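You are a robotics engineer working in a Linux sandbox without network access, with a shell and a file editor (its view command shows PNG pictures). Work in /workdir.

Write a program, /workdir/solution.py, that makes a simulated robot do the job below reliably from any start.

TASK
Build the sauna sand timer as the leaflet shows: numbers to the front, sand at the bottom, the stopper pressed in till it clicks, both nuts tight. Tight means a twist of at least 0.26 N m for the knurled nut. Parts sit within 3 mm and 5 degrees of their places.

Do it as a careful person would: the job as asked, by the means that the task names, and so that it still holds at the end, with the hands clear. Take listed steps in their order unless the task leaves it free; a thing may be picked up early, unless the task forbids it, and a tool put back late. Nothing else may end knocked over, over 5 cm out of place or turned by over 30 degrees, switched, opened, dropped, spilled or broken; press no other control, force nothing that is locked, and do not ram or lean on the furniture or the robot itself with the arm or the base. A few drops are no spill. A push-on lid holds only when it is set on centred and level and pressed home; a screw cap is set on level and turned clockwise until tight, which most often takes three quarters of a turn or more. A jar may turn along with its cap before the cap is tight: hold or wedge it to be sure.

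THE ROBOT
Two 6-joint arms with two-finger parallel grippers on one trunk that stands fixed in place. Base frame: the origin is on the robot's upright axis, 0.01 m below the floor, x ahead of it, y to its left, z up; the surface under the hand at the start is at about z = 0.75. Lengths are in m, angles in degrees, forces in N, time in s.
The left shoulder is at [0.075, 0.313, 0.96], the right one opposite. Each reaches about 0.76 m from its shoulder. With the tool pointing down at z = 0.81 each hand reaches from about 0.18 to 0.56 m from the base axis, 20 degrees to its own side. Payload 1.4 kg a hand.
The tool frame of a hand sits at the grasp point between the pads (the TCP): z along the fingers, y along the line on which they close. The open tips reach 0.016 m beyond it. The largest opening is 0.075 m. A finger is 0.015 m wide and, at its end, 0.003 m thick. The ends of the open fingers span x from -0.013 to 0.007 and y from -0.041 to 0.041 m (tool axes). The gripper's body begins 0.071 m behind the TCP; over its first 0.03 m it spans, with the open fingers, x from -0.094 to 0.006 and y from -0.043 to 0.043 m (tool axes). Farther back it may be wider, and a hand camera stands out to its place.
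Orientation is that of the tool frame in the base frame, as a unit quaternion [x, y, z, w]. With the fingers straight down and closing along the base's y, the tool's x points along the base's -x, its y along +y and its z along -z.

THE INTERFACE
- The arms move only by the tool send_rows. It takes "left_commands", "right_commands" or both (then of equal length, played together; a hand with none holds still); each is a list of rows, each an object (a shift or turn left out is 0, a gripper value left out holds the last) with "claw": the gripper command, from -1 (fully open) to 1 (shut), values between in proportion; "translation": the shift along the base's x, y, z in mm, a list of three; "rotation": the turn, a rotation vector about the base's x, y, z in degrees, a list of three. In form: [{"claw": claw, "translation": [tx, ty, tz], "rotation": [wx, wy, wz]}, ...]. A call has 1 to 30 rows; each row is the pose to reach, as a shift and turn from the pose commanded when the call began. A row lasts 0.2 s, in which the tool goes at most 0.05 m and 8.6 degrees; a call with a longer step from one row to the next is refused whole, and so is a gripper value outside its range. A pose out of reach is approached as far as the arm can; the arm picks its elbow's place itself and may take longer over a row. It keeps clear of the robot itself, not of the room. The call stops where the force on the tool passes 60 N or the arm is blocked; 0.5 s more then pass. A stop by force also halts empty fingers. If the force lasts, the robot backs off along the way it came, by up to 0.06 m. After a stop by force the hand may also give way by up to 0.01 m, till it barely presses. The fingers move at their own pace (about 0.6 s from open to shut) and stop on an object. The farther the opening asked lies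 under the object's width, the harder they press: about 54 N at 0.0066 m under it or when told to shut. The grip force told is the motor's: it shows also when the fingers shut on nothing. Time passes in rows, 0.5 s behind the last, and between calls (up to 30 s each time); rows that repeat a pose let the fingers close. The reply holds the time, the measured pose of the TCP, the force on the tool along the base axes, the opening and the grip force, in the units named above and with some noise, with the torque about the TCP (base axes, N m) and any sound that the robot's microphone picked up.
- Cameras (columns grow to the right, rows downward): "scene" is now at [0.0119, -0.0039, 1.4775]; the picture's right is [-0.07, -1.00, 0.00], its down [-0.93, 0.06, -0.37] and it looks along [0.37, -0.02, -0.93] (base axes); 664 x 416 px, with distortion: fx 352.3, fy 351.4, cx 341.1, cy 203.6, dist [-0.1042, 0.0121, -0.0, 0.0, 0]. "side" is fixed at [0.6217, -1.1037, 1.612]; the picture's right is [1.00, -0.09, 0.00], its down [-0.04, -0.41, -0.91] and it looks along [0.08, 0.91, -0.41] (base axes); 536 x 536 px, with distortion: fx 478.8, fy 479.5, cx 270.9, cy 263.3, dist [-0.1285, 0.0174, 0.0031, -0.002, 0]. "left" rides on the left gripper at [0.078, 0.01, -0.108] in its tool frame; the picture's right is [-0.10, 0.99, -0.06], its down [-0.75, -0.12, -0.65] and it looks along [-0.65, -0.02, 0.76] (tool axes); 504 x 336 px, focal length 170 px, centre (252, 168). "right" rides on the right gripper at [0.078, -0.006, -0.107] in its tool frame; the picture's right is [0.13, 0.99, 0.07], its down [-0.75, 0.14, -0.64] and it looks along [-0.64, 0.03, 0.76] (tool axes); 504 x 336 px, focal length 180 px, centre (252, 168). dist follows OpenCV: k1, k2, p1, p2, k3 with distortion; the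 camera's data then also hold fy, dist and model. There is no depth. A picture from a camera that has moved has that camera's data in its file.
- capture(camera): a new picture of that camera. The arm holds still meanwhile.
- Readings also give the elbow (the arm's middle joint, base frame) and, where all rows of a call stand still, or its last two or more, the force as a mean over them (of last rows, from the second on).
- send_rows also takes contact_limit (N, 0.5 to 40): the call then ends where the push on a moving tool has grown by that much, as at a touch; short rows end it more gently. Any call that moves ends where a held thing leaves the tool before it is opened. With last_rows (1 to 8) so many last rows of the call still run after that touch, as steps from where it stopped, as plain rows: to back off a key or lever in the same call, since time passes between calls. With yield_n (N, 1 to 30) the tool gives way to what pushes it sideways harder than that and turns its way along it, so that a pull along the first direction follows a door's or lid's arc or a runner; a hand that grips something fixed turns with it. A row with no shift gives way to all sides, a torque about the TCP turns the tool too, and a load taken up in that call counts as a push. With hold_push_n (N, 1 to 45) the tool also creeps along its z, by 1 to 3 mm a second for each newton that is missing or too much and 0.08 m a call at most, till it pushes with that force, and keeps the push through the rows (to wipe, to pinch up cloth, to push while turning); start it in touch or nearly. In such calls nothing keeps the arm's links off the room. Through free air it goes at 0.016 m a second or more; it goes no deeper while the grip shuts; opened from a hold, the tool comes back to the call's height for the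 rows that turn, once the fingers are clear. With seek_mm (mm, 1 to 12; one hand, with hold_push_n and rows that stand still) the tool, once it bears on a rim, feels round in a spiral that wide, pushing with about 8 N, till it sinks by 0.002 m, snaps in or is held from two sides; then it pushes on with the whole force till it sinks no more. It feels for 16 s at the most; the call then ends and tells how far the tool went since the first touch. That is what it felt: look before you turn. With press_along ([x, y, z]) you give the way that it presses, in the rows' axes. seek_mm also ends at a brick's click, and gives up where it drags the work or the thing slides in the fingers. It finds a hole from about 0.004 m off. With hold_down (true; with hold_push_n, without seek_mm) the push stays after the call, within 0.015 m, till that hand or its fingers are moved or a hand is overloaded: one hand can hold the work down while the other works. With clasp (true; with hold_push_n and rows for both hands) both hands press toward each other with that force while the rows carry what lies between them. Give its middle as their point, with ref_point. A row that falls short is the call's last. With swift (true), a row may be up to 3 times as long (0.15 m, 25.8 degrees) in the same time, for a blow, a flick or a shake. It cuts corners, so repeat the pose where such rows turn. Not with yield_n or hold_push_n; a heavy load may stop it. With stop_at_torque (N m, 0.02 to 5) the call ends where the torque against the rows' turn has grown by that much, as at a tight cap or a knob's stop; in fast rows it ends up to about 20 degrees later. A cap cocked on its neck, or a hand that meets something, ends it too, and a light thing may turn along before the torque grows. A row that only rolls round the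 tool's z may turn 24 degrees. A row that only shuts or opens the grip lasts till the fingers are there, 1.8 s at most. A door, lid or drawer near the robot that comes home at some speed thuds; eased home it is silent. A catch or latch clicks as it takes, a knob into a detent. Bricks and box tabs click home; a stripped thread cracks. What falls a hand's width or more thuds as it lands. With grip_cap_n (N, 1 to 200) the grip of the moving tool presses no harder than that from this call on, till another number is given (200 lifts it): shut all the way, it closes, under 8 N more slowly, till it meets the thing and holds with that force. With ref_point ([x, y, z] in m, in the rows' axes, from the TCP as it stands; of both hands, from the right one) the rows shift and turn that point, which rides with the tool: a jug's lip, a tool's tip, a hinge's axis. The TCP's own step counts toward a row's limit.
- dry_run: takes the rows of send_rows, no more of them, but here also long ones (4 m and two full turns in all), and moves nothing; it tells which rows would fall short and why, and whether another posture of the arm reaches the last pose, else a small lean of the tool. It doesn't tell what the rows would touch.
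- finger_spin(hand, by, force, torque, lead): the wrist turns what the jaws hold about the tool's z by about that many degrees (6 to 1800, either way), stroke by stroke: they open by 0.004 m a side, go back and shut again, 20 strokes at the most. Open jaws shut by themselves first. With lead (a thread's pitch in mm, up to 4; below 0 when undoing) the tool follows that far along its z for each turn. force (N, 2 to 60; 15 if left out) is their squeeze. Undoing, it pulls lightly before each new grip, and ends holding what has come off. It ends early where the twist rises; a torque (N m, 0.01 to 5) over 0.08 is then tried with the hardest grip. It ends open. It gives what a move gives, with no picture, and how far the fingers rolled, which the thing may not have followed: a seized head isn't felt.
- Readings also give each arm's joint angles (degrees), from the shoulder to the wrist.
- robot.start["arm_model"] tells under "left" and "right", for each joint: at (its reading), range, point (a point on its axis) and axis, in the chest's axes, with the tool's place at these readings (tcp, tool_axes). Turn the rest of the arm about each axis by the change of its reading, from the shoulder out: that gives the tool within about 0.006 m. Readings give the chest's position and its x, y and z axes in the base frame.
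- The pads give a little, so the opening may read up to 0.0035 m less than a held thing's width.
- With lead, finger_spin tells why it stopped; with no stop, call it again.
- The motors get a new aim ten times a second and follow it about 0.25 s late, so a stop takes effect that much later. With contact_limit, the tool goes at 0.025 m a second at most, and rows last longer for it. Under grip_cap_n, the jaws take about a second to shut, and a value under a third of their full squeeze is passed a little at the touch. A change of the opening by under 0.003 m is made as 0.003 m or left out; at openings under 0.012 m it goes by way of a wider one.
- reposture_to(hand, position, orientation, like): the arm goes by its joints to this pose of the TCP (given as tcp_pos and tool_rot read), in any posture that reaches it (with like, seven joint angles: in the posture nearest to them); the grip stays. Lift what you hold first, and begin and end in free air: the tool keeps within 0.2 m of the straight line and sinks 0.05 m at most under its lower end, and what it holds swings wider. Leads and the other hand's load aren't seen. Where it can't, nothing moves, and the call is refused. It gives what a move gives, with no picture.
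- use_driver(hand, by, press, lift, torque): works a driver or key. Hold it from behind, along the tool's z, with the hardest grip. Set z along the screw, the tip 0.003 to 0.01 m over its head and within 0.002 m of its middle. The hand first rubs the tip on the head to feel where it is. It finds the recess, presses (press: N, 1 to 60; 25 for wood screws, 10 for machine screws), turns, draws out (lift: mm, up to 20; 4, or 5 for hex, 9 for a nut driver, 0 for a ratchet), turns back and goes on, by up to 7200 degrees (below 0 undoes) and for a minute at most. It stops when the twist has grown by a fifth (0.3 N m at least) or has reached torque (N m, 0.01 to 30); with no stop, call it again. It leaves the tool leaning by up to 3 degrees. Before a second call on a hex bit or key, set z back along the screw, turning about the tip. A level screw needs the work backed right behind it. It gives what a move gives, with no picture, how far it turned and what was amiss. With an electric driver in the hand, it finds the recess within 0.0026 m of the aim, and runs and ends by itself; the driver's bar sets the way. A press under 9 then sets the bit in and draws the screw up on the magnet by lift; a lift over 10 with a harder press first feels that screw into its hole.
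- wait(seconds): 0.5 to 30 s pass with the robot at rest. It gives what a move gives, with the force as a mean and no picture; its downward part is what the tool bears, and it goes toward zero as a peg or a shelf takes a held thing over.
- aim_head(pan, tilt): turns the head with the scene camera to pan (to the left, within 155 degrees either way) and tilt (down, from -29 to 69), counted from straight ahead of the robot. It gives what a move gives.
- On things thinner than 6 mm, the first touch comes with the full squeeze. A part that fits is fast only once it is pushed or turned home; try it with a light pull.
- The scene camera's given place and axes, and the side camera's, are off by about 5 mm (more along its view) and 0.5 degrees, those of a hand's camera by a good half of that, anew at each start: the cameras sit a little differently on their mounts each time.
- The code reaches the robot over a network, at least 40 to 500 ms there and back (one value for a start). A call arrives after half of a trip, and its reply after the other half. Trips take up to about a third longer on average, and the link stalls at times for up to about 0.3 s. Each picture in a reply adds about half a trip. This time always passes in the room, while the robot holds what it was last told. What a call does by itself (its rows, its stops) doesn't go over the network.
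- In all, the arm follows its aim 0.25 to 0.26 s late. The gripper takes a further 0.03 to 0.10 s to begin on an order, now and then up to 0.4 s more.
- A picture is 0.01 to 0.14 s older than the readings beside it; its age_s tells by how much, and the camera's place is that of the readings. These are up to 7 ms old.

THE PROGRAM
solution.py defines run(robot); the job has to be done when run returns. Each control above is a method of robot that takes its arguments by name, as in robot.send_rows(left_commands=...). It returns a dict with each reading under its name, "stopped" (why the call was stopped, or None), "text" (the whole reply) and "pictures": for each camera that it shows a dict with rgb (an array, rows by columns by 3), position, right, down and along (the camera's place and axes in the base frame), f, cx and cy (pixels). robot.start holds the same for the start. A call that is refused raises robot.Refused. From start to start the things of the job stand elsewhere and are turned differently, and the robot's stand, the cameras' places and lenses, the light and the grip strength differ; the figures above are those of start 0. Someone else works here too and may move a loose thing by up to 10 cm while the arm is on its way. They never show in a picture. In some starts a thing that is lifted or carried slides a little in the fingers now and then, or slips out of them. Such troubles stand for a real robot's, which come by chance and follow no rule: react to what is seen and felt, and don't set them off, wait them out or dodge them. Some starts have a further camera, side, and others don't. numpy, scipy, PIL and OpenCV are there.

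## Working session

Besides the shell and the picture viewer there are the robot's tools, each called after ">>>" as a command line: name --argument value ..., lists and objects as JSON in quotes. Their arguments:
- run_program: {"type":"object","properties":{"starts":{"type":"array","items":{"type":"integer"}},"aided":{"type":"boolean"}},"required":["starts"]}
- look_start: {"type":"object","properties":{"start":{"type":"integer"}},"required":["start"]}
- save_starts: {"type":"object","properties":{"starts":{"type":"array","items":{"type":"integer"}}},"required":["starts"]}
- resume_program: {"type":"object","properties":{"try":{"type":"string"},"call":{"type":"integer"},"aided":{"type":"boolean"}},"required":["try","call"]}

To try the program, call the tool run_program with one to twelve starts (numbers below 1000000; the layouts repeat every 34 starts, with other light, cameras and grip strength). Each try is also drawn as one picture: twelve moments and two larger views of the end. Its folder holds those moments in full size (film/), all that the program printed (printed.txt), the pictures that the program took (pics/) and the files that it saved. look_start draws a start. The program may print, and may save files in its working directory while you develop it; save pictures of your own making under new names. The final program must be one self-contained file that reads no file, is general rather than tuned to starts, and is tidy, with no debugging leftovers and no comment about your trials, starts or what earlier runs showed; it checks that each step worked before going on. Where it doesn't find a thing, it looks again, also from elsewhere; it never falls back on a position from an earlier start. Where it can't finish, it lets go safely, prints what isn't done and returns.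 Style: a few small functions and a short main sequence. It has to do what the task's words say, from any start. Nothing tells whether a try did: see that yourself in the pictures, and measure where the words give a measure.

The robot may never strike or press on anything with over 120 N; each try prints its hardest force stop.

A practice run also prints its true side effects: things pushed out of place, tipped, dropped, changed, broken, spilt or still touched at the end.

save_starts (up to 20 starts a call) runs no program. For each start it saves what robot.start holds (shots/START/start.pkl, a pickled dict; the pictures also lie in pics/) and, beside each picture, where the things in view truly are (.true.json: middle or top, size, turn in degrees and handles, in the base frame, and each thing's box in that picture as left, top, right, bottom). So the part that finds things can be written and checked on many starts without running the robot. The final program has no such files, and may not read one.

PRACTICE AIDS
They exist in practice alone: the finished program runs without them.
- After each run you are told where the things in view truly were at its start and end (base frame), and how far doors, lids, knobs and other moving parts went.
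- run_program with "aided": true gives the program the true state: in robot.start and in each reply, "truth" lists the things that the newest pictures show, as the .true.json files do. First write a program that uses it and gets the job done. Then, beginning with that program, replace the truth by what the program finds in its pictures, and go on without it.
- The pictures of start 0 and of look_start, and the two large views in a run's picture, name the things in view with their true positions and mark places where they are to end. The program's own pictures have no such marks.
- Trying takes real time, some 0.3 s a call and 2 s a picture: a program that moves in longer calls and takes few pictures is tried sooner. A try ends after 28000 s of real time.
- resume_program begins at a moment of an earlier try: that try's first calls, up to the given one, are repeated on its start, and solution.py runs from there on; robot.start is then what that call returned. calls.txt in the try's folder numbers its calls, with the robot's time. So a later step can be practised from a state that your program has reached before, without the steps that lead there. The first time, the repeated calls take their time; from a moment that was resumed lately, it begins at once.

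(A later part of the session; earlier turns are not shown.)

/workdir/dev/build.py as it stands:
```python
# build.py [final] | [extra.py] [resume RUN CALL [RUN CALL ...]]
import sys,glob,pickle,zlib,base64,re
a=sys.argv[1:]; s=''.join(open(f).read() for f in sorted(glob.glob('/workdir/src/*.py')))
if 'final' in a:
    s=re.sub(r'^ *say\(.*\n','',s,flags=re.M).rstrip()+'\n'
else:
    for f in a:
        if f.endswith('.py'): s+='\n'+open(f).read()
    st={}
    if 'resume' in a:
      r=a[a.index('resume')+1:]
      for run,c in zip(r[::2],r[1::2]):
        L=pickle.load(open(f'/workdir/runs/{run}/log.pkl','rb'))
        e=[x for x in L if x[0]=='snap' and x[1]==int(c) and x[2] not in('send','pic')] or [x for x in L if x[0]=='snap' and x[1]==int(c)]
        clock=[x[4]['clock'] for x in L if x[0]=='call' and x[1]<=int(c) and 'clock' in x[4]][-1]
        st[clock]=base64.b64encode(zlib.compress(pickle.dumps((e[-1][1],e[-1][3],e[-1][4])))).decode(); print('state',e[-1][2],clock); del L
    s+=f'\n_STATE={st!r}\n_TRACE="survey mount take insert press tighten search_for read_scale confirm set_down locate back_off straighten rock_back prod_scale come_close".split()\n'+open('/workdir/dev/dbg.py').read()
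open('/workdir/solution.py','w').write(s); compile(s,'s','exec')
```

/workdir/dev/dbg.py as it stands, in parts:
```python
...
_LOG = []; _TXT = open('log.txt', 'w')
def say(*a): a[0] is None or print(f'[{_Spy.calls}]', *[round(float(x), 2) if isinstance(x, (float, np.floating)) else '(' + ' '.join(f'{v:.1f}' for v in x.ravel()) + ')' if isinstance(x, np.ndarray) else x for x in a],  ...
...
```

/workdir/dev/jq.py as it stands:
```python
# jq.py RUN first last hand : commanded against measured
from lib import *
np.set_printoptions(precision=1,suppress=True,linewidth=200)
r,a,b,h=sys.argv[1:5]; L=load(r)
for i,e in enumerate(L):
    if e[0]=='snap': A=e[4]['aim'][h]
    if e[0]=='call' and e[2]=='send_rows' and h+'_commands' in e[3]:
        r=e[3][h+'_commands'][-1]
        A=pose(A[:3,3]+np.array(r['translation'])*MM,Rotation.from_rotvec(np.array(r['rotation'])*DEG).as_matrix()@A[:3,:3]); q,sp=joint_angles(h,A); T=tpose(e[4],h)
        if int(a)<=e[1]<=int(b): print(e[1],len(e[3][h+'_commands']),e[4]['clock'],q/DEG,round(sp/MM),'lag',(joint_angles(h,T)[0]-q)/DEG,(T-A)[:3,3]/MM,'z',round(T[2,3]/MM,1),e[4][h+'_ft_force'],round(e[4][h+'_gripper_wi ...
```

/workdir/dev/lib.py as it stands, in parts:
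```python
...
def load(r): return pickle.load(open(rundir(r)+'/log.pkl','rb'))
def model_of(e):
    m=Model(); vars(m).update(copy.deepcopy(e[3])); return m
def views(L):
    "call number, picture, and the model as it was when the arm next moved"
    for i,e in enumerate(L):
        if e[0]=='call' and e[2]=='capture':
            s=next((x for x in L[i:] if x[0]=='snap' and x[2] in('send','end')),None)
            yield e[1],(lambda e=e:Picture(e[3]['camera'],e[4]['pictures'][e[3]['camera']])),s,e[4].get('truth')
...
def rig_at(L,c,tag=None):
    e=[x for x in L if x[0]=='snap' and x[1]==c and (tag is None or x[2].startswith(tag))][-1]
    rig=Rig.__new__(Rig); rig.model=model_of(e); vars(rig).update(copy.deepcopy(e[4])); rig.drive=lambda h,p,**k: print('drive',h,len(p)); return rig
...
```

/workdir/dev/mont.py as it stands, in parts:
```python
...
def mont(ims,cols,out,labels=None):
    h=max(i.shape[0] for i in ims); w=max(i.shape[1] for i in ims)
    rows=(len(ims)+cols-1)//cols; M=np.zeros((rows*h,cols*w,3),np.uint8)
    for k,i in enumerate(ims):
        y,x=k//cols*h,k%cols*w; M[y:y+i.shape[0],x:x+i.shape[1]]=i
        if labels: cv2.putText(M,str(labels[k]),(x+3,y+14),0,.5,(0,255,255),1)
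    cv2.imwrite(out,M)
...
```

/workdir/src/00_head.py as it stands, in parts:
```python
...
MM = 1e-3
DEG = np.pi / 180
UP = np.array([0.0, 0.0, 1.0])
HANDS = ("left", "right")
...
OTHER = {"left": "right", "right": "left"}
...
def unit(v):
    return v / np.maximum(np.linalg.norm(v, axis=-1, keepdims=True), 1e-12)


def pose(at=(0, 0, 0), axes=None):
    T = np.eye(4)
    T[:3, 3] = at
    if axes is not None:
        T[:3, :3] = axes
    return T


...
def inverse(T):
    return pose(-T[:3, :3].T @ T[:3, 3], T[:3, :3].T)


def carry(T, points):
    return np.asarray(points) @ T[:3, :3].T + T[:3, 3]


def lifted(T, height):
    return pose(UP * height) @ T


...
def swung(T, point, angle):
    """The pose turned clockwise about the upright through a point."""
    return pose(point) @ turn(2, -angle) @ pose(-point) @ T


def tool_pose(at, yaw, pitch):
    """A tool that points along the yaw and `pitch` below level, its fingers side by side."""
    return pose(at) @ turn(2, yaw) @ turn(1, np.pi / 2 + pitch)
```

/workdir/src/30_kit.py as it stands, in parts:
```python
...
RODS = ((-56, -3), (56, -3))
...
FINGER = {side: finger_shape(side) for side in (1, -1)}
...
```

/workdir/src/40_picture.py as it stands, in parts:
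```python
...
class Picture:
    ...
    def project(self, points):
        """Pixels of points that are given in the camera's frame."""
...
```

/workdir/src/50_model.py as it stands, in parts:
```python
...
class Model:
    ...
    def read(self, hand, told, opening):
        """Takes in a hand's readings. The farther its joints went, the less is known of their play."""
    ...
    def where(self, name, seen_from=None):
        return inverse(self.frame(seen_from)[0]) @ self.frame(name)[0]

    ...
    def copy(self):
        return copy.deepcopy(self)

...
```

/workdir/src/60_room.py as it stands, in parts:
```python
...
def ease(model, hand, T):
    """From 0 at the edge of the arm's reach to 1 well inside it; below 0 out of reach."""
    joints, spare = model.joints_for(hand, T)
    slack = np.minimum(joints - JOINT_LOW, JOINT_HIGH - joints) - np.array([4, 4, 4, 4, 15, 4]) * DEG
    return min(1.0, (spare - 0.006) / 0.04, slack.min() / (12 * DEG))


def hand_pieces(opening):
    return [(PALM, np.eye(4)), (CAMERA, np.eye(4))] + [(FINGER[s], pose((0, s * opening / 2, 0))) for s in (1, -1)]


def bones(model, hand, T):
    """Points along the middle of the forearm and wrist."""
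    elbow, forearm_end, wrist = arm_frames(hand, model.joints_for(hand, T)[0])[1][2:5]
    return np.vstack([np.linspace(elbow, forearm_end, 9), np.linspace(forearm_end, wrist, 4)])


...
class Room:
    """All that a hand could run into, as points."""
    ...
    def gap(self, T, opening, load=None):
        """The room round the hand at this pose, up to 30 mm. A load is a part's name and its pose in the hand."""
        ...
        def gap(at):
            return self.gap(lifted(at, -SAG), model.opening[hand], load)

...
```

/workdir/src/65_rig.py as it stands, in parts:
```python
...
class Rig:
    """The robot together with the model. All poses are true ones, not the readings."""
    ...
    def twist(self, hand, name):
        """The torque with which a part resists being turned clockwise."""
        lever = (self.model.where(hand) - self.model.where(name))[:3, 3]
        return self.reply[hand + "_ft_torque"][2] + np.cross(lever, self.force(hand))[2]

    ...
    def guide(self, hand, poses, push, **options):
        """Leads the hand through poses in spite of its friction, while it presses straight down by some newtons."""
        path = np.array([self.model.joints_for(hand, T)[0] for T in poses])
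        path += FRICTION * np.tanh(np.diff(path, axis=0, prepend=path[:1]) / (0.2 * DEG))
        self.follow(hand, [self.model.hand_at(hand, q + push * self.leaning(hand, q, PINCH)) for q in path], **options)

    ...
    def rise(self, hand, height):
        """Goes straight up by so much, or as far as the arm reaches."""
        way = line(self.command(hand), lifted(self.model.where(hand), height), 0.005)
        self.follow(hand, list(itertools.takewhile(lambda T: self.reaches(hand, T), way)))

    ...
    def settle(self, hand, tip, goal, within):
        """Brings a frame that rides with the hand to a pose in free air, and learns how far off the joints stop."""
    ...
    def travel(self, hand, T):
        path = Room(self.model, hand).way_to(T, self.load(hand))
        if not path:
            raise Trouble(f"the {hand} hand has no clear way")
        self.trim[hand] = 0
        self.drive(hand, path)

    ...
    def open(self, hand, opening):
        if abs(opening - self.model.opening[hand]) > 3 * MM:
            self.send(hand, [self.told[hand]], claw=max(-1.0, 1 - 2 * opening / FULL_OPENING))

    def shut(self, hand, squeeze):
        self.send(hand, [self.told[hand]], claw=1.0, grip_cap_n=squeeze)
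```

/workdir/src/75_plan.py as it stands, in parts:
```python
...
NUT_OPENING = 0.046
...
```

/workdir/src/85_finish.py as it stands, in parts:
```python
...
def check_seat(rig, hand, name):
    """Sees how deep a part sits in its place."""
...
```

```bash
cd /workdir/dev; export OMP_NUM_THREADS=1 OPENBLAS_NUM_THREADS=1; cat > /workdir/dev/q1.py <<'EOF'
from lib import *
np.set_printoptions(precision=2,suppress=True,linewidth=200)
L=load('051_start37')
for c in (275,281,285,290):
    m=rig_at(L,c).model; print(c,m.values['crossbar'][:3,3]/MM, m.values['crossbar'][:3,2]/DEG, m.size, m.where('board')[:3,3],m.values['left root'][:3,3], m.values['left zeros']/DEG, m.values['left'][:3,3]/MM)
for e in L:
    if e[0]=='call' and e[1] in(281,288,290,291): print(e[1],e[4]['left_ft_force'],e[4]['left_ft_torque'])
L=load('051_start38')
for e in L:
    if e[0]=='call' and (298<=e[1]<=311 or 334<e[1]<344) and e[2]!='capture': print(e[1],e[4]['left_ft_force'],e[4]['left_ft_torque'],e[4]['left_joint angles'])
m=rig_at(L,306).model; T=m.where('left'); print(T); print(bones(m,'left',T)); print(carry(m.where('base'),np.array([(*RODS[0],146),(*RODS[1],146),(75,-25,134),(-75,-25,134)])*MM*m.size))
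EOF
python q1.py; python jq.py 051_start38 300 311 left
```

```text
275 [201.89  82.36   7.34] [-0.14 -0.06 57.3 ] 0.9253199556287124 [0.51 0.09 0.75] [0.05 0.29 0.96] [ 0.04 -0.74  2.18 -6.38 -2.13 -0.64] [1.91 2.54 0.02]
301 11 593.4 [ 45.1  54.7  78.2  10.3 111.9  25.9] 79 lag [-0.1 -1.4 -0.6  0.5 -0.1 -0.5] [ 4.7 -3.  15.4] z 792.8 [-0.9, 0.1, 1.8] 48
302 11 596.3 [ 45.1  55.5  78.1  10.3 111.6  25.9] 79 lag [ 0.  -1.7 -0.4  0.1  0.3 -0.6] [ 5.7 -4.2 18.2] z 788.3 [-1.4, -0.8, 1.3] 48
305 11 600.8 [ 44.9  56.6  78.   10.  111.3  26.1] 79 lag [ 0.2 -2.  -0.6 -0.6  0.9 -0.7] [ 9.4 -7.2 24.1] z 785.1 [-2.0, -0.4, 3.0] 48
306 11 603.6 [ 44.8  56.9  78.1  10.2 110.8  26.2] 79 lag [-0.1 -2.2 -1.1 -0.8  0.6 -1. ] [13.6 -8.4 28.9] z 785.7 [-2.4, 0.7, 4.0] 48
307 11 606.5 [ 44.9  57.1  78.4  10.6 110.9  26.4] 80 lag [ 0.1 -2.1 -1.3 -0.4  1.4 -0.9] [13.1 -8.4 28.8] z 781.1 [-1.6, 0.7, 3.6] 48
308 12 609.5 [ 44.9  57.2  78.7  10.4 110.4  26.4] 81 lag [ 0.  -2.3 -0.9 -1.1  0.9 -1.1] [14.  -9.3 29.7] z 780.2 [-2.7, 1.1, 4.6] 48
309 13 612.8 [ 44.9  57.3  78.5  10.8 110.5  26.6] 80 lag [-0.2 -2.3 -0.5  1.1 -0.5 -0.7] [ 5.5 -4.  21.9] z 771.0 [-3.8, 2.9, 6.9] 47
310 12 615.8 [ 45.1  57.3  78.3   9.6 111.4  26.4] 80 lag [-0.1 -1.8 -0.5  1.  -0.4 -0.5] [ 4.1 -4.  18.3] z 771.3 [-2.9, 1.3, 5.0] 48
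311 12 618.9 [ 45.1  57.1  78.2   9.2 111.8  26.2] 79 lag [-0.1 -1.6 -0.1  0.7 -0.2 -0.5] [ 3.1 -2.2 14.7] z 771.4 [-3.1, 2.0, 3.7] 48Traceback (most recent call last):
  File "/workdir/dev/q1.py", line 5, in <module>
    m=rig_at(L,c).model; print(c,m.values['crossbar'][:3,3]/MM, m.values['crossbar'][:3,2]/DEG, m.size, m.where('board')[:3,3],m.values['left root'][:3,3], m.values['left zeros']/DEG, m.values['left'][:3,3]/MM)
      ~~~~~~^^^^^
  File "/workdir/dev/lib.py", line 33, in rig_at
    e=[x for x in L if x[0]=='snap' and x[1]==c and (tag is None or x[2].startswith(tag))][-1]
      ~~~~~~~~~~~~~~~~~~~~~~~~~~~~~~~~~~~~~~~~~~~~~~~~~~~~~~~~~~~~~~~~~~~~~~~~~~~~~~~~~~~~^^^^
IndexError: list index out of range
```

```bash
cd /workdir/dev; export OMP_NUM_THREADS=1 OPENBLAS_NUM_THREADS=1; sed -i 's/(275,281,285,290)/(275,280,285,290)/' q1.py; python q1.py; ls ../runs/051_start38/film ../runs/051_start38
```

```text
275 [201.89  82.36   7.34] [-0.14 -0.06 57.3 ] 0.9253199556287124 [0.51 0.09 0.75] [0.05 0.29 0.96] [ 0.04 -0.74  2.18 -6.38 -2.13 -0.64] [1.91 2.54 0.02]
280 [202.02  82.41   7.33] [-0.12 -0.05 57.3 ] 0.9258957040268105 [0.51 0.09 0.75] [0.05 0.29 0.96] [ 0.15 -0.61  2.14 -6.44 -2.23 -0.52] [ 2.26  2.37 -0.13]
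285 [202.07  82.41   7.33] [-0.1  -0.07 57.3 ] 0.9260376094890442 [0.51 0.09 0.75] [0.05 0.29 0.96] [ 0.19 -0.56  2.13 -6.49 -2.28 -0.47] [ 2.42  2.31 -0.14]
290 [202.07  82.41   7.33] [-0.1  -0.07 57.3 ] 0.9260376094890442 [0.51 0.09 0.75] [0.05 0.29 0.96] [ 0.19 -0.56  2.13 -6.49 -2.28 -0.47] [ 2.42  2.31 -0.14]
281 [-0.6, 0.9, 0.5] [0.0, 0.05, -0.03]
288 [-2.8, 3.9, 5.5] [0.0, 0.14, -0.12]
290 [-4.4, 3.5, 9.4] [-0.06, 0.24, -0.21]
291 [-4.3, 3.8, 10.8] [-0.09, 0.27, -0.19]
298 [0.6, -0.5, 0.7] [0.01, -0.01, -0.04] [44.6, 51.0, 0.0, 76.0, 14.6, 111.1, 24.9]
299 [0.2, -0.9, 0.6] [0.0, -0.02, 0.0] [44.7, 51.0, 0.0, 76.0, 14.6, 111.1, 24.9]
301 [-0.9, 0.1, 1.8] [0.03, -0.09, 0.02] [45.0, 53.3, 0.0, 77.7, 10.8, 112.0, 25.4]
302 [-1.4, -0.8, 1.3] [0.07, -0.12, 0.04] [45.1, 53.9, 0.0, 77.7, 10.3, 111.9, 25.4]
303 [-0.2, 0.1, 2.0] [0.05, -0.08, 0.03] [45.1, 53.9, 0.0, 77.7, 10.3, 111.9, 25.4]
305 [-2.0, -0.4, 3.0] [0.09, -0.18, 0.05] [45.0, 54.7, 0.0, 77.3, 9.4, 112.2, 25.4]
306 [-2.4, 0.7, 4.0] [0.14, -0.3, 0.06] [44.7, 54.7, 0.0, 77.1, 9.4, 111.5, 25.2]
307 [-1.6, 0.7, 3.6] [0.09, -0.25, 0.06] [45.0, 54.9, 0.0, 77.3, 10.0, 112.2, 25.5]
308 [-2.7, 1.1, 4.6] [0.2, -0.33, 0.05] [44.9, 54.8, 0.0, 77.8, 9.3, 111.5, 25.4]
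309 [-3.8, 2.9, 6.9] [-0.17, 0.01, -0.1] [44.8, 55.1, 0.0, 78.0, 11.8, 110.1, 25.9]
310 [-2.9, 1.3, 5.0] [-0.08, 0.03, -0.06] [45.0, 55.5, 0.0, 77.8, 10.6, 111.1, 25.9]
311 [-3.1, 2.0, 3.7] [-0.08, 0.0, -0.02] [45.0, 55.5, 0.0, 78.1, 9.8, 111.4, 25.7]
335 [-0.5, -0.3, 2.1] [0.04, -0.14, 0.03] [45.4, 54.3, 0.0, 76.2, 12.3, 112.8, 27.7]
337 [-2.1, 0.9, 3.0] [0.13, -0.2, 0.05] [45.4, 55.1, 0.0, 76.1, 11.3, 114.2, 28.3]
338 [-3.5, 1.8, 5.2] [0.13, -0.31, 0.06] [45.6, 55.5, 0.0, 75.7, 12.0, 114.7, 28.5]
339 [-1.4, 0.5, 5.0] [0.14, -0.31, 0.02] [45.2, 55.4, 0.0, 75.8, 11.5, 113.6, 28.1]
340 [-1.4, 0.7, 4.8] [0.16, -0.36, 0.09] [45.3, 55.5, 0.0, 76.1, 11.3, 113.6, 28.3]
341 [-3.4, 4.0, 7.0] [-0.2, 0.02, -0.05] [45.2, 56.0, 0.0, 75.7, 14.9, 112.2, 28.7]
342 [-3.1, 1.9, 5.7] [-0.07, 0.07, -0.08] [45.2, 56.0, 0.0, 76.4, 12.9, 112.4, 28.5]
343 [-2.7, 2.1, 4.2] [-0.09, -0.03, -0.04] [45.4, 56.2, 0.0, 76.2, 12.2, 113.2, 28.8]
[[-0.71  0.22  0.67  0.5 ]
 [ 0.15  0.98 -0.16 -0.07]
 [-0.69 -0.01 -0.73  0.78]
 [ 0.    0.    0.    1.  ]]
[[ 0.23  0.13  1.11]
 [ 0.25  0.12  1.1 ]
 [ 0.27  0.1   1.08]
 [ 0.29  0.08  1.07]
 [ 0.31  0.06  1.05]
 [ 0.33  0.04  1.04]
 [ 0.35  0.02  1.02]
 [ 0.37 -0.    1.01]
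 [ 0.39 -0.02  0.99]
 [ 0.39 -0.02  0.99]
 [ 0.4  -0.03  0.98]
 [ 0.41 -0.04  0.96]
 [ 0.42 -0.05  0.94]]
[[ 0.54  0.08  0.89]
 [ 0.55 -0.02  0.89]
 [ 0.53 -0.04  0.87]
 [ 0.52  0.1   0.87]]
../runs/051_start38:
calls.txt
film
film.png
log.pkl
log.txt
pics
printed.txt
solution.py

../runs/051_start38/film:
00_0s.png
01_65s.png
02_142s.png
03_270s.png
04_489s.png
05_609s.png
06_847s.png
07_1106s.png
08_1376s.png
09_1540s.png
10_1803s.png
11_2048s.png
```

View /workdir/runs/051_start38/film/05_609s.png

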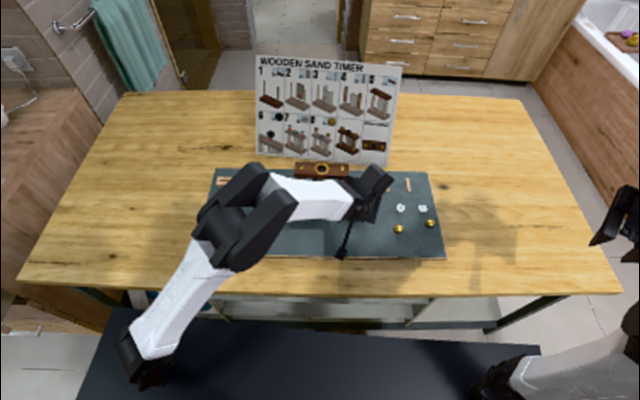

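```bash
cd /workdir/dev; export OMP_NUM_THREADS=1 OPENBLAS_NUM_THREADS=1; cat > hand.py <<'EOF'
from lib import *
ims=[];lab=[];c_=[]
for r in sys.argv[1:]:
  L=load(r)
  for c,pic,s,tr in views(L):
    m=model_of(s)
    e=[x for x in L if x[0]=='call' and x[1]==c][0]; cam=e[3]['camera']
    if cam not in HANDS or cam+' lens' not in m.values: continue
    h=OTHER[cam]; T=inverse(m.where(cam+' lens'))@m.where(h); P=carry(T,np.array([-44,0,-65])*MM)
    if P[2]>0.05 and abs(P[0]/P[2])<1.0 and abs(P[1]/P[2])<0.65 and np.linalg.norm(P)<0.3:
        eye=unit(inverse(T)[:3,3]-np.array([-44,0,-65])*MM)
        if any(eye@x>0.97 and abs(o-m.opening[h])<0.01 for x,o in c_): continue
        c_.append((eye,m.opening[h])); p=pic(); sc=P[2]*11
        im=cv2.resize((255*(p.rgb[...,::-1]/255)**.5).astype(np.uint8),None,fx=sc,fy=sc,interpolation=cv2.INTER_CUBIC)
        for shape,at in hand_pieces(m.opening[h]):
            for corners,_ in shape.solids:
                uv=((p.project(carry(T@at,corners))+.5)*sc).astype(np.int32); cv2.polylines(im,[cv2.convexHull(uv)],True,(0,255,0) if shape in FINGER.values() else (255,0,255),1)
        im=cv2.getRectSubPix(im,(400,400),tuple((p.project(P)+.5)*sc)); ims.append(im[::-1,::-1].copy()); lab.append(f'{c} {eye.round(1)} {m.opening[h]/MM:.0f}')
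  del L
print(len(ims)); mont(ims[:12],4,'/workdir/pics/b.png',lab[:12])
EOF
python hand.py 051_start38 051_start39 051_start41
```

```text
20
```

View /workdir/pics/b.png

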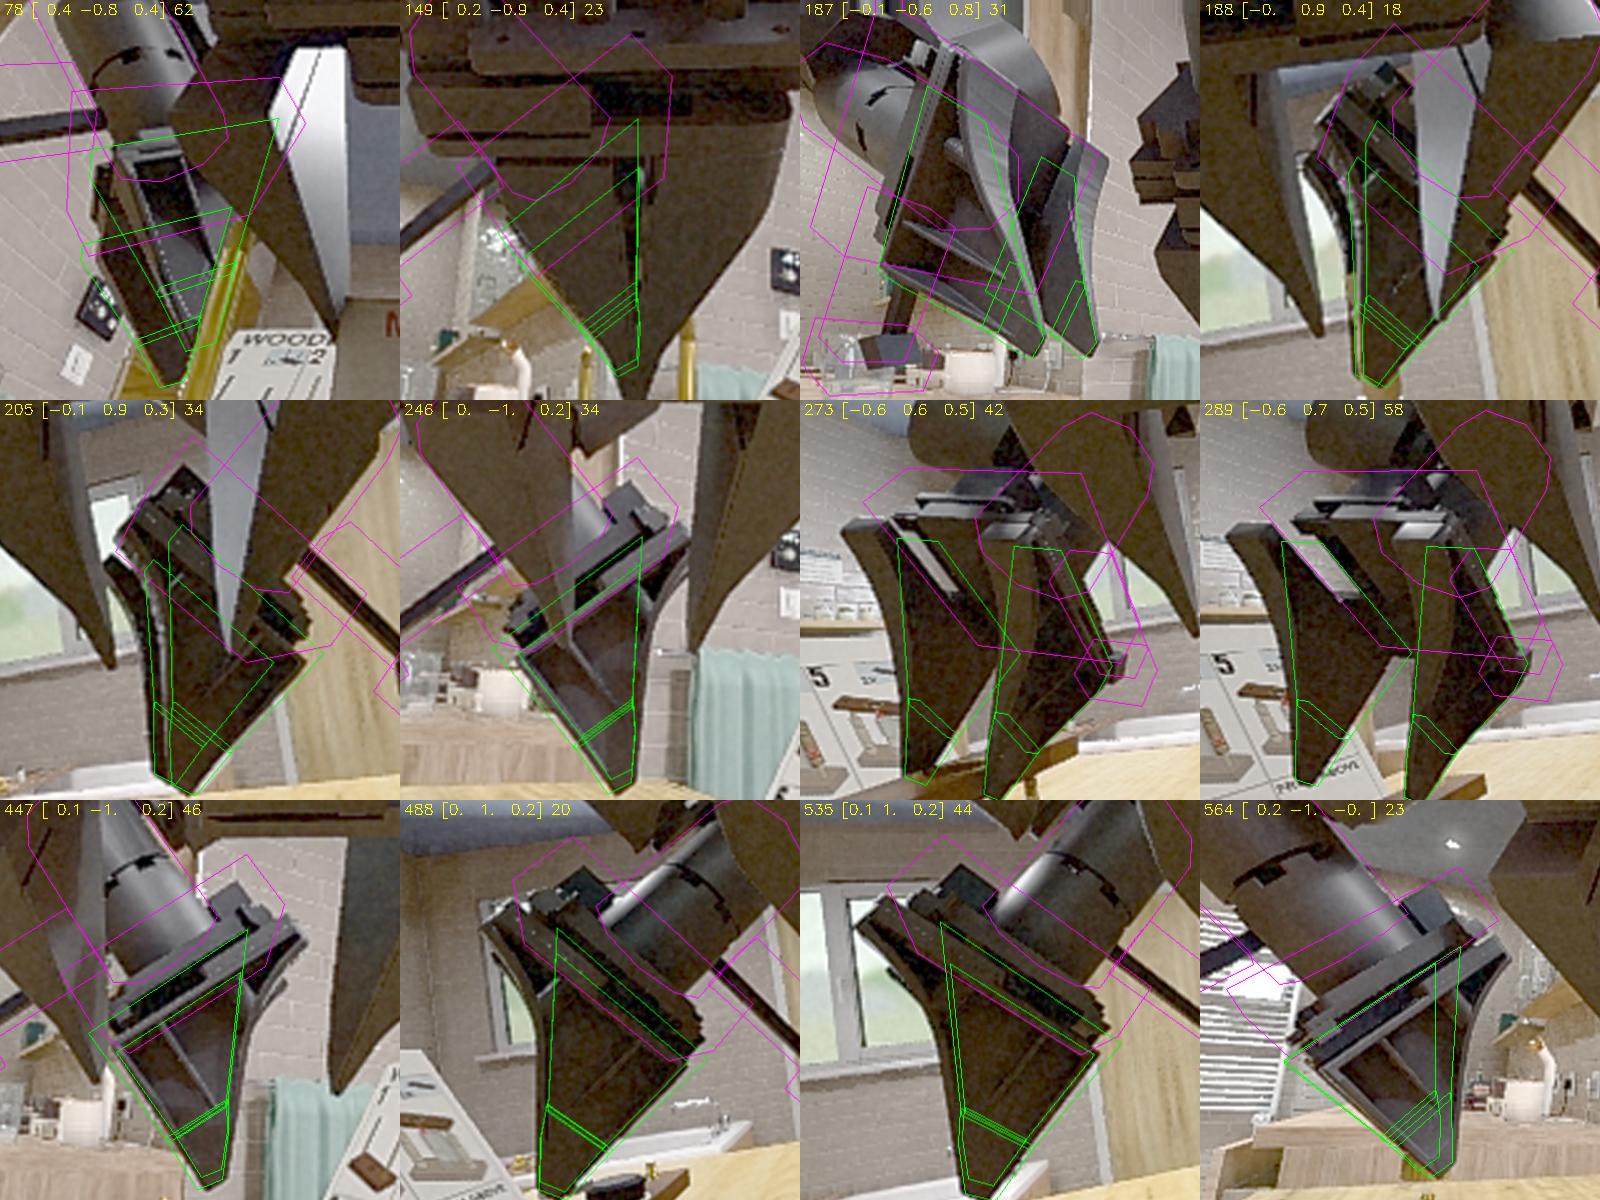

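```bash
cd /workdir/dev; cat > wind.py <<'EOF'
import sys,re
for r in sys.argv[1:]:
    print('==',r); row=[];xs=[]
    for l in open(f'/workdir/runs/{r}/log.txt'):
        w=l.split()
        if len(w)>1 and w[1]=='wind': row.append(w[2][-2:]); xs.append(re.findall(r'\((.*?)\)',l))
        if len(w)>1 and w[1]=='stroke': print(l.strip())
        if len(w)>1 and w[1]=='wound': print(w[0],' '.join(row),'|',xs[0][1],'>',xs[-1][1],'F',xs[-1][0],w[3]); row=[];xs=[]
EOF
python wind.py 051_start38 051_start39 051_start41 048_start40 045_start47; export OMP_NUM_THREADS=1; python - <<'EOF'
import pickle
for r,cs in (('051_start38',(680,850)),('051_start39',(590,790)),('051_start41',(660,900))):
    L=pickle.load(open(f'/workdir/runs/{r}/log.pkl','rb'))
    for e in L:
        if e[0]=='call' and e[1] in cs and e[2]!='capture': print(r,e[1],[(e[4][h+'_finger_force'],e[4][h+'_gripper_width']) for h in ('left','right')])
    del L
EOF
```

```text
== 051_start38
[580] stroke left 144 42.0
[689] 28 37 35 .4 41 | 8.9 -0.4 15.3 > 8.7 -0.0 14.9 F 0.1 -2.0 4.0 True
[728] stroke right 112 42.0
[857] 33 32 39 47 | 5.7 -0.4 15.5 > 5.5 -0.4 15.4 F 1.4 -1.2 3.2 True
== 051_start39
[465] stroke left 136 50.0
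[582] 14 21 19 14 16 13 13 14 11 | 6.5 -0.4 15.0 > 7.7 0.6 13.1 F -0.4 -0.7 4.2 False
[596] 18 22 24 .2 24 .2 .1 12 | 8.3 0.1 17.1 > 9.4 0.4 15.9 F 0.7 -0.6 4.8 False
[608] 21 27 28 23 22 15 | 6.8 -0.2 15.5 > 7.6 0.4 14.1 F 0.9 -1.1 4.4 False
[622] 23 29 35 23 18 18 | 6.4 -0.4 15.4 > 7.1 0.0 14.1 F 0.3 -1.2 3.6 True
[664] stroke right 120 50.0
[796] 01 14 09 13 16 17 17 26 24 22 24 28 .3 28 | 6.8 -0.0 15.8 > 7.5 0.3 13.8 F 0.8 -0.1 4.6 False
[816] 14 14 12 13 15 08 11 18 23 25 .3 22 23 29 | 7.5 0.1 16.4 > 10.0 0.5 12.6 F 1.3 0.3 3.3 False
[829] 15 17 19 17 12 12 .1 | 5.8 0.1 18.1 > 7.1 0.6 16.5 F 1.6 -0.6 4.6 False
[841] 17 26 24 21 14 16 | 7.1 0.0 17.9 > 8.0 0.4 16.6 F 1.7 0.1 3.7 False
[854] 16 24 15 23 15 17 11 | 7.9 -0.1 18.4 > 9.1 0.5 16.9 F 0.3 0.1 5.2 False
[866] 12 25 23 19 19 14 | 8.0 -0.4 17.9 > 8.9 0.4 16.3 F 0.6 -0.1 4.2 False
[877] 16 33 24 .2 17 | 7.9 -0.3 18.4 > 8.5 0.4 17.5 F 0.5 0.0 3.8 False
[891] 19 23 26 37 19 .2 13 | 4.1 -0.2 15.0 > 5.0 0.1 13.4 F 1.7 0.5 3.6 True
== 051_start41
[517] stroke left 128 34.0
[645] 09 34 12 11 11 | 10.6 0.5 14.1 > 11.1 0.6 12.5 F 1.7 -0.8 4.0 False
[665] .1 06 14 15 14 15 18 15 22 28 .2 27 31 .2 | 8.1 -0.0 13.9 > 8.9 0.5 10.9 F 2.1 -1.0 3.8 False
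[685] 07 11 11 18 17 14 14 14 .2 23 34 25 24 19 | 7.6 0.3 13.2 > 9.0 0.6 10.3 F 0.8 -1.0 4.7 False
[705] 06 14 16 12 13 16 17 19 21 22 26 34 28 31 | 9.0 0.1 13.3 > 10.2 0.5 10.7 F 0.8 -0.3 3.1 True
[747] stroke right 128 42.0
[880] 04 01 05 06 | 8.5 0.1 16.0 > 8.8 0.3 14.9 F 0.8 -0.8 3.6 False
[906] 11 07 14 09 16 15 .2 15 21 19 .2 26 28 35 | 8.8 0.4 15.8 > 10.0 0.5 12.6 F 1.3 -1.1 4.5 False
[927] 14 11 07 08 .1 05 06 11 11 19 23 17 17 18 | 7.4 0.4 15.0 > 7.7 0.5 13.0 F 1.2 -0.8 4.0 False
[940] 18 19 18 .2 14 14 13 | 7.4 -0.1 16.1 > 8.2 0.3 14.2 F 2.2 -0.1 3.2 False
[955] .2 28 25 11 25 23 .2 12 | 6.2 0.1 14.6 > 7.5 0.1 12.1 F 0.1 -0.4 3.7 False
[970] 16 25 24 33 31 26 .2 19 | 9.8 0.3 16.9 > 11.2 0.5 14.2 F 0.5 0.2 3.7 True
== 048_start40
[534] stroke left 120 42.0
[679] 16 44 33 37 38 41 41 51 | 8.8 -0.1 16.1 > 8.8 0.3 15.0 F -0.6 -1.8 4.9 True
[722] stroke right 128 34.0
[853] 22 34 38 39 37 54 | 9.2 -0.7 14.9 > 8.7 -0.5 14.8 F 2.1 -1.1 3.4 True
== 045_start47
[472] stroke left 224 82.0
051_start38 680 [(0.1, 0.0457), (0.1, 0.044)]
051_start38 850 [(0.2, 0.046), (0.0, 0.046)]
051_start39 590 [(51.7, 0.0243), (0.0, 0.0403)]
051_start39 790 [(0.0, 0.0461), (52.3, 0.0237)]
051_start41 660 [(59.6, 0.0236), (0.0, 0.0398)]
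051_start41 900 [(0.2, 0.0456), (60.0, 0.0228)]Traceback (most recent call last):
  File "/workdir/dev/wind.py", line 8, in <module>
    if len(w)>1 and w[1]=='wound': print(w[0],' '.join(row),'|',xs[0][1],'>',xs[-1][1],'F',xs[-1][0],w[3]); row=[];xs=[]
                                                                ~~~~~^^^
IndexError: list index out of range
```

```bash
cd /workdir/dev; export OMP_NUM_THREADS=1 OPENBLAS_NUM_THREADS=1; cat > wind.py <<'EOF'
import sys,re,pickle,numpy as np
for r in sys.argv[1:]:
    print('==',r); row=[];xs=[];cs=[]
    L={e[1]:e[4] for e in pickle.load(open(f'/workdir/runs/{r}/log.pkl','rb')) if e[0]=='call' and e[2]!='capture'}
    for l in open(f'/workdir/runs/{r}/log.txt'):
        w=l.split()
        if len(w)>1 and w[1]=='wind': row.append(f'{float(w[2])*100:4.0f}'); xs.append(re.findall(r'\((.*?)\)',l)); cs.append(int(w[0][1:-1]))
        if len(w)>1 and w[1]=='stroke': print(l.strip()); h=w[2]
        if len(w)>1 and w[1]=='wound':
            print(f'{w[0]:6}',' '.join(row),'|',xs[0][-1],'>',xs[-1][-1],w[3]); print(f"{L[cs[0]-1][h+'_gripper_width']*1e3:5.1f} ",' '.join(f"{L[c][h+'_gripper_width']*1e3:4.1f}" for c in cs),'F',L[cs[-1]][h+'_finger_force']); row=[];xs=[];cs=[]
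    del L
EOF
python wind.py 051_start38 051_start39 051_start41 048_start40 045_start47 045_start46 046_start49 046_start48
```

```text
== 051_start38
[580] stroke left 144 42.0
[689]    28   37   35   40   41 | 8.9 -0.4 15.3 > 8.7 -0.0 14.9 True
 23.0  23.0 23.0 23.0 23.0 23.0 F 57.1
[728] stroke right 112 42.0
[857]    33   32   39   47 | 5.7 -0.4 15.5 > 5.5 -0.4 15.4 True
 23.0  23.0 23.0 23.0 23.0 F 56.9
== 051_start39
[465] stroke left 136 50.0
[582]    14   21   19   14   16   13   13   14   11 | 6.5 -0.4 15.0 > 7.7 0.6 13.1 False
 24.0  24.3 24.3 24.3 24.3 24.0 24.0 24.0 23.7 23.7 F 51.6
[596]    18   22   24   20   24   20   10   12 | 8.3 0.1 17.1 > 9.4 0.4 15.9 False
 24.0  24.0 24.3 24.3 24.3 24.3 24.0 24.0 23.7 F 51.7
[608]    21   27   28   23   22   15 | 6.8 -0.2 15.5 > 7.6 0.4 14.1 False
 24.0  24.0 24.0 24.3 24.3 24.3 24.0 F 52.0
[622]    23   29   35   23   18   18 | 6.4 -0.4 15.4 > 7.1 0.0 14.1 True
 24.0  24.0 24.0 24.3 24.3 24.3 24.0 F 52.2
[664] stroke right 120 50.0
[796]     1   14    9   13   16   17   17   26   24   22   24   28   30   28 | 6.8 -0.0 15.8 > 7.5 0.3 13.8 False
 23.7  23.7 23.7 23.7 23.7 23.7 23.7 23.7 23.7 23.7 23.7 23.7 23.7 23.7 23.7 F 52.4
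[816]    14   14   12   13   15    8   11   18   23   25   30   22   23   29 | 7.5 0.1 16.4 > 10.0 0.5 12.6 False
 24.3  24.3 24.3 24.0 24.0 24.0 23.7 23.7 23.7 23.7 23.7 23.7 23.7 23.7 23.7 F 52.4
[829]    15   17   19   17   12   12   10 | 5.8 0.1 18.1 > 7.1 0.6 16.5 False
 24.3  24.3 24.3 24.3 24.3 24.0 24.0 23.7 F 50.2
[841]    17   26   24   21   14   16 | 7.1 0.0 17.9 > 8.0 0.4 16.6 False
 24.3  24.3 24.3 24.3 24.3 24.0 24.0 F 52.0
[854]    16   24   15   23   15   17   11 | 7.9 -0.1 18.4 > 9.1 0.5 16.9 False
 24.0  24.3 24.3 24.3 24.3 24.0 24.0 24.0 F 52.0
[866]    12   25   23   19   19   14 | 8.0 -0.4 17.9 > 8.9 0.4 16.3 False
 24.0  24.3 24.3 24.3 24.3 24.3 24.0 F 51.8
[877]    16   33   24   20   17 | 7.9 -0.3 18.4 > 8.5 0.4 17.5 False
 24.0  24.0 24.3 24.3 24.3 24.3 F 52.0
[891]    19   23   26   37   19   20   13 | 4.1 -0.2 15.0 > 5.0 0.1 13.4 True
 24.0  24.0 24.0 24.3 24.3 24.3 24.0 24.0 F 51.4
== 051_start41
[517] stroke left 128 34.0
[645]     9   34   12   11   11 | 10.6 0.5 14.1 > 11.1 0.6 12.5 False
 23.2  23.2 23.2 23.2 23.2 23.2 F 60.4
[665]    10    6   14   15   14   15   18   15   22   28   20   27   31   20 | 8.1 -0.0 13.9 > 8.9 0.5 10.9 False
 23.2  23.2 23.2 23.2 23.2 23.2 23.2 23.2 23.2 23.6 23.6 23.6 23.6 23.8 23.8 F 60.2
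[685]     7   11   11   18   17   14   14   14   20   23   34   25   24   19 | 7.6 0.3 13.2 > 9.0 0.6 10.3 False
 23.2  23.2 23.2 23.0 23.0 23.2 23.2 23.2 23.2 23.2 23.4 23.6 23.6 23.6 23.8 F 59.7
[705]     6   14   16   12   13   16   17   19   21   22   26   34   28   31 | 9.0 0.1 13.3 > 10.2 0.5 10.7 True
 23.4  23.2 23.2 23.2 22.8 23.0 23.2 23.2 23.2 23.2 23.2 23.2 23.6 23.6 23.6 F 60.0
[747] stroke right 128 42.0
[880]     4    1    5    6 | 8.5 0.1 16.0 > 8.8 0.3 14.9 False
 23.6  23.6 23.4 23.2 23.2 F 59.8
[906]    11    7   14    9   16   15   20   15   21   19   20   26   28   35 | 8.8 0.4 15.8 > 10.0 0.5 12.6 False
 23.6  23.6 23.6 23.2 23.2 23.2 23.0 23.0 22.8 22.8 23.2 23.2 23.2 23.2 23.2 F 60.2
[927]    14   11    7    8   10    5    6   11   11   19   23   17   17   18 | 7.4 0.4 15.0 > 7.7 0.5 13.0 False
 23.6  23.6 23.6 23.6 23.6 23.6 23.4 23.2 23.2 23.2 23.2 23.2 23.0 23.0 23.2 F 60.3
[940]    18   19   18   20   14   14   13 | 7.4 -0.1 16.1 > 8.2 0.3 14.2 False
 23.6  23.6 23.6 23.6 23.6 23.6 23.6 23.6 F 59.7
[955]    20   28   25   11   25   23   20   12 | 6.2 0.1 14.6 > 7.5 0.1 12.1 False
 23.2  23.4 23.4 23.6 23.6 23.6 23.6 23.6 23.6 F 60.7
[970]    16   25   24   33   31   26   20   19 | 9.8 0.3 16.9 > 11.2 0.5 14.2 True
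 23.2  23.2 23.2 23.4 23.6 23.6 23.6 23.6 23.8 F 60.4
== 048_start40
[534] stroke left 120 42.0
[679]    16   44   33   37   38   41   41   51 | 8.8 -0.1 16.1 > 8.8 0.3 15.0 True
 23.1  23.1 23.1 23.1 23.1 23.1 23.1 23.1 23.1 F 55.0
[722] stroke right 128 34.0
[853]    22   34   38   39   37   54 | 9.2 -0.7 14.9 > 8.7 -0.5 14.8 True
 22.8  22.8 22.8 22.8 22.8 22.8 22.8 F 55.1
== 045_start47
[472] stroke left 224 82.0
[567]    11   26   38   46   50   56 | 0.2 -0.1 0.1 > 0.2 -2.0 4.7 True
 24.2  24.2 24.2 24.2 24.2 24.2 24.2 F 57.8
[607] stroke left 224 82.0
[705]    -2   -2   -2 | -0.1 -0.3 0.6 > 1.0 -0.9 -0.6 False
 24.1  24.1 24.1 24.1 F 58.8
[715]    -2   -0 | 0.6 -0.4 0.7 > 0.9 -0.9 -0.3 False
  0.0   0.0  0.0 F 45.5
[729]    -2   -3   -3 | 0.6 0.5 -0.8 > 1.6 0.0 0.2 False
  0.0   0.0  0.0  0.0 F 44.9
[738]    21   54 | -1.1 -0.8 0.0 > -0.1 -2.7 0.1 True
 23.6  23.6 23.6 F 58.1
== 045_start46
== 046_start49
== 046_start48
```

```bash
cd /workdir/dev; cat > x7.py <<'EOF'
MINUTES = 30
def run(robot):
    rig = Rig(robot); model = rig.model; name = 'nut 1'; hand = 'left'
    def yaw():
        p = robot.capture(camera=hand); at = model.where(name)[:3, 3]
        t = min((t for t in p['truth'] if 'nut' in t['name']), key=lambda t: np.linalg.norm(t['centre'] - at)); return t['yaw']
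    for pitch, depth, h, push in ((42, 8, 11.5, 0), (42, 8, 8, 3), (26, 0, 11.5, 3), (10, 8, 7, 3), (10, -4, 8, 3), (10, -16, 10, 3), (58, 8, 8, 3)):
        foot = pose(model.where(name)[:3, 3]); room = Room(model, hand, ignore=(*HANDS, name)); P = pose((0, 0, depth * MM))
        poses = [tool_pose(UP * h * MM, y * DEG, pitch * DEG) @ inverse(P) for y in range(180, -181, -5)]
        runs = [list(r) for ok, r in itertools.groupby(poses, key=lambda T: ease(model, hand, lifted(foot, 0.02) @ T) > 0.1 and room.gap(foot @ T, NUT_OPENING) > 0.0) if ok]
        stroke = max(runs, key=len, default=[])
        say('TRY', pitch, depth, h, len(stroke))
        if len(stroke) < 9: continue
        T = stroke[(len(stroke) - 9) // 2]
        try:
            rig.travel(hand, lifted(foot, 0.03) @ T); check_seat(rig, hand, name); foot = pose(model.where(name)[:3, 3])
            rig.settle(hand, P, foot @ T @ P, 1.3 * MM); y0 = yaw()
            rig.shut(hand, 200); start, f = model.where(hand), model.where(name)[:3, 3]; tw = []; ws = []
            for count in range(1, 17):
                rig.guide(hand, [swung(start, f, count * 2.5 * DEG)] * 5, push)
                tw.append(rig.twist(hand, name) - 0.07); ws.append(model.opening[hand] / MM)
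                if np.mean(tw[-2:]) > 0.5: break
            say('RES', ' '.join(f'{t * 100:4.0f}' for t in tw), y0, yaw()); say('RES', ' '.join(f'{t:4.1f}' for t in ws))
        except Trouble as e: say('RES', e)
        rig.open(hand, NUT_OPENING); rig.rise(hand, 0.035)
EOF
export OMP_NUM_THREADS=1; python build.py x7.py resume 051_start39 624 051_start41 707
```

```text
state mount nut 2 1444.4
state mount nut 2 1433.6
```

>>> resume_program --try "051_start39" --call 624 --aided true

```text
start 39: the program ran to its end; ended at 1445 s after 0 calls; force stops 0; side effects: none; picture: runs/052_start39/film.png
truly, at the start (base frame, m): minute scale middle [0.58, 0.311, 0.815], turned 92.0 degrees; sand glass middle [0.583, 0.205, 0.82], turned -49.0 degrees; spindle middle [0.444, 0.297, 0.81], turned -104.0 degrees; spindle middle [0.462, 0.174, 0.81], turned -155.0 degrees; timer crossbar middle [0.607, -0.2, 0.775], turned 145.0 degrees; timer washer middle [0.51, -0.216, 0.772], turned 82.0 degrees; timer washer middle [0.512, -0.284, 0.772], turned -80.0 degrees; rubber stopper middle [0.461, -0.068, 0.773], turned -64.0 degrees; knurled nut middle [0.457, -0.214, 0.77], turned 128.0 degrees; knurled nut middle [0.46, -0.279, 0.77], turned 32.0 degrees
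truly, at the end (base frame, m): minute scale middle [0.558, 0.02, 0.821], turned -89.0 degrees; sand glass middle [0.532, 0.019, 0.826], turned -73.0 degrees; spindle middle [0.531, 0.074, 0.829], turned -141.0 degrees; spindle middle [0.532, -0.035, 0.829], turned -172.0 degrees; timer crossbar middle [0.531, 0.019, 0.885], turned -89.0 degrees; timer washer middle [0.53, 0.073, 0.894], turned 122.0 degrees; timer washer middle [0.532, -0.035, 0.894], turned -59.0 degrees; rubber stopper middle [0.531, 0.019, 0.895], turned -80.0 degrees; knurled nut middle [0.457, -0.214, 0.77], turned 128.0 degrees; knurled nut middle [0.53, 0.073, 0.905], turned 94.0 degrees; timer base middle [0.535, 0.019, 0.833], turned -89.0 degrees; sand timer kit board middle [0.503, 0.018, 0.77], turned -88.0 degrees; timer leaflet middle [0.814, 0.142, 0.883], turned -81.0 degrees
.get('TROUBLES', 2): raise RuntimeError('cap')
                                                                                                             ^^^^^^^^^^^^^^^^^^^^^^^^^
RuntimeError: cap
```

```bash
cd /workdir/dev; python - <<'EOF'
s=open('dbg.py').read()
s=s.replace("def run(robot):\n    _LOG.append","def run(robot):\n    global _T0; _T0 = time.time()\n    _LOG.append")
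open('dbg.py','w').write(s)
EOF
export OMP_NUM_THREADS=1; python build.py x7.py resume 051_start39 624
```

```text
state mount nut 2 1444.4
```

>>> resume_program --try "051_start39" --call 624 --aided true

```text
start 39: the program ran to its end; ended at 1797 s after 182 calls; force stops 0; side effects: none; picture: runs/053_start39/film.png
truly, at the start (base frame, m): minute scale middle [0.58, 0.311, 0.815], turned 92.0 degrees; sand glass middle [0.583, 0.205, 0.82], turned -49.0 degrees; spindle middle [0.444, 0.297, 0.81], turned -104.0 degrees; spindle middle [0.462, 0.174, 0.81], turned -155.0 degrees; timer crossbar middle [0.607, -0.2, 0.775], turned 145.0 degrees; timer washer middle [0.51, -0.216, 0.772], turned 82.0 degrees; timer washer middle [0.512, -0.284, 0.772], turned -80.0 degrees; rubber stopper middle [0.461, -0.068, 0.773], turned -64.0 degrees; knurled nut middle [0.457, -0.214, 0.77], turned 128.0 degrees; knurled nut middle [0.46, -0.279, 0.77], turned 32.0 degrees
truly, at the end (base frame, m): minute scale middle [0.558, 0.02, 0.821], turned -89.0 degrees; sand glass middle [0.531, 0.019, 0.826], turned -70.0 degrees; spindle middle [0.531, 0.074, 0.829], turned -142.0 degrees; spindle middle [0.533, -0.035, 0.829], turned -172.0 degrees; timer crossbar middle [0.532, 0.02, 0.885], turned -89.0 degrees; timer washer middle [0.53, 0.073, 0.894], turned 117.0 degrees; timer washer middle [0.533, -0.034, 0.894], turned -57.0 degrees; rubber stopper middle [0.532, 0.02, 0.895], turned -80.0 degrees; knurled nut middle [0.457, -0.214, 0.77], turned 128.0 degrees; knurled nut middle [0.53, 0.074, 0.904], turned 76.0 degrees; timer base middle [0.535, 0.02, 0.833], turned -89.0 degrees; sand timer kit board middle [0.503,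 0.018, 0.77], turned -88.0 degrees; timer leaflet middle [0.814, 0.142, 0.883], turned -81.0 degrees
```

```bash
cd /workdir/dev; grep 'TRY\|RES\|TEXT\|Error' ../runs/053_start39/log.txt
```

```text
[624] TRY 42 8 11.5 30
[647] RES   21   33   32   33   30   27   25   17   16   17    8   15   20   21   28   28 94.0 91.0
[647] RES 23.7 23.7 24.0 24.0 24.0 24.3 24.3 24.3 24.0 24.0 23.7 23.7 23.7 23.7 23.7 23.7
[649] TRY 42 8 8 30
[672] RES   17   24   32   32   36   30   30   24   18   18   16    9   10   17   27   24 91.0 89.0
[672] RES 23.7 23.7 23.7 24.0 24.0 24.0 24.3 24.3 24.3 24.0 24.0 24.0 23.7 23.7 23.7 23.7
[674] TRY 26 0 11.5 30
[697] RES   18   -7   16   15   35   22   26   21   20   22   18    7    8   12   11   23 89.0 87.0
[697] RES 23.4 23.7 23.7 23.7 23.7 23.7 23.7 23.7 23.7 23.4 23.4 23.0 23.0 22.7 22.7 22.4
[699] TRY 10 8 7 22
[722] RES   12   12   19   31   32   26   28   24   21   17   20   16   18   20   12    8 87.0 85.0
[722] RES 23.7 23.7 23.7 24.0 24.0 24.0 24.3 24.3 24.3 24.3 24.3 24.0 24.0 24.0 24.0 23.7
[724] TRY 10 -4 8 21
[749] RES    8   19   20   24   25   25   21   18   20   15   16    9   20   21   27   29 85.0 84.0
[749] RES 22.7 22.7 22.7 22.7 23.0 23.0 23.0 23.0 23.0 22.7 22.4 22.4 22.1 22.1 22.4 22.4
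[751] TRY 10 -16 10 10
[777] RES    8   -0   16   19   23   26   26   26   30   20   21   26   19   30   26   27 84.0 82.0
[777] RES 21.8 21.8 21.4 21.4 21.8 21.8 21.8 21.8 21.4 21.4 21.4 21.4 21.1 21.1 21.1 21.1
[779] TRY 58 8 8 27
[804] RES    4    9   33   35   29   37   38   43   45   47   41   40   32   29   23   15 82.0 76.0
[804] RES 23.7 23.7 23.7 23.7 23.7 23.7 23.7 23.7 23.7 24.0 24.0 24.0 24.3 24.3 24.3 24.0
```

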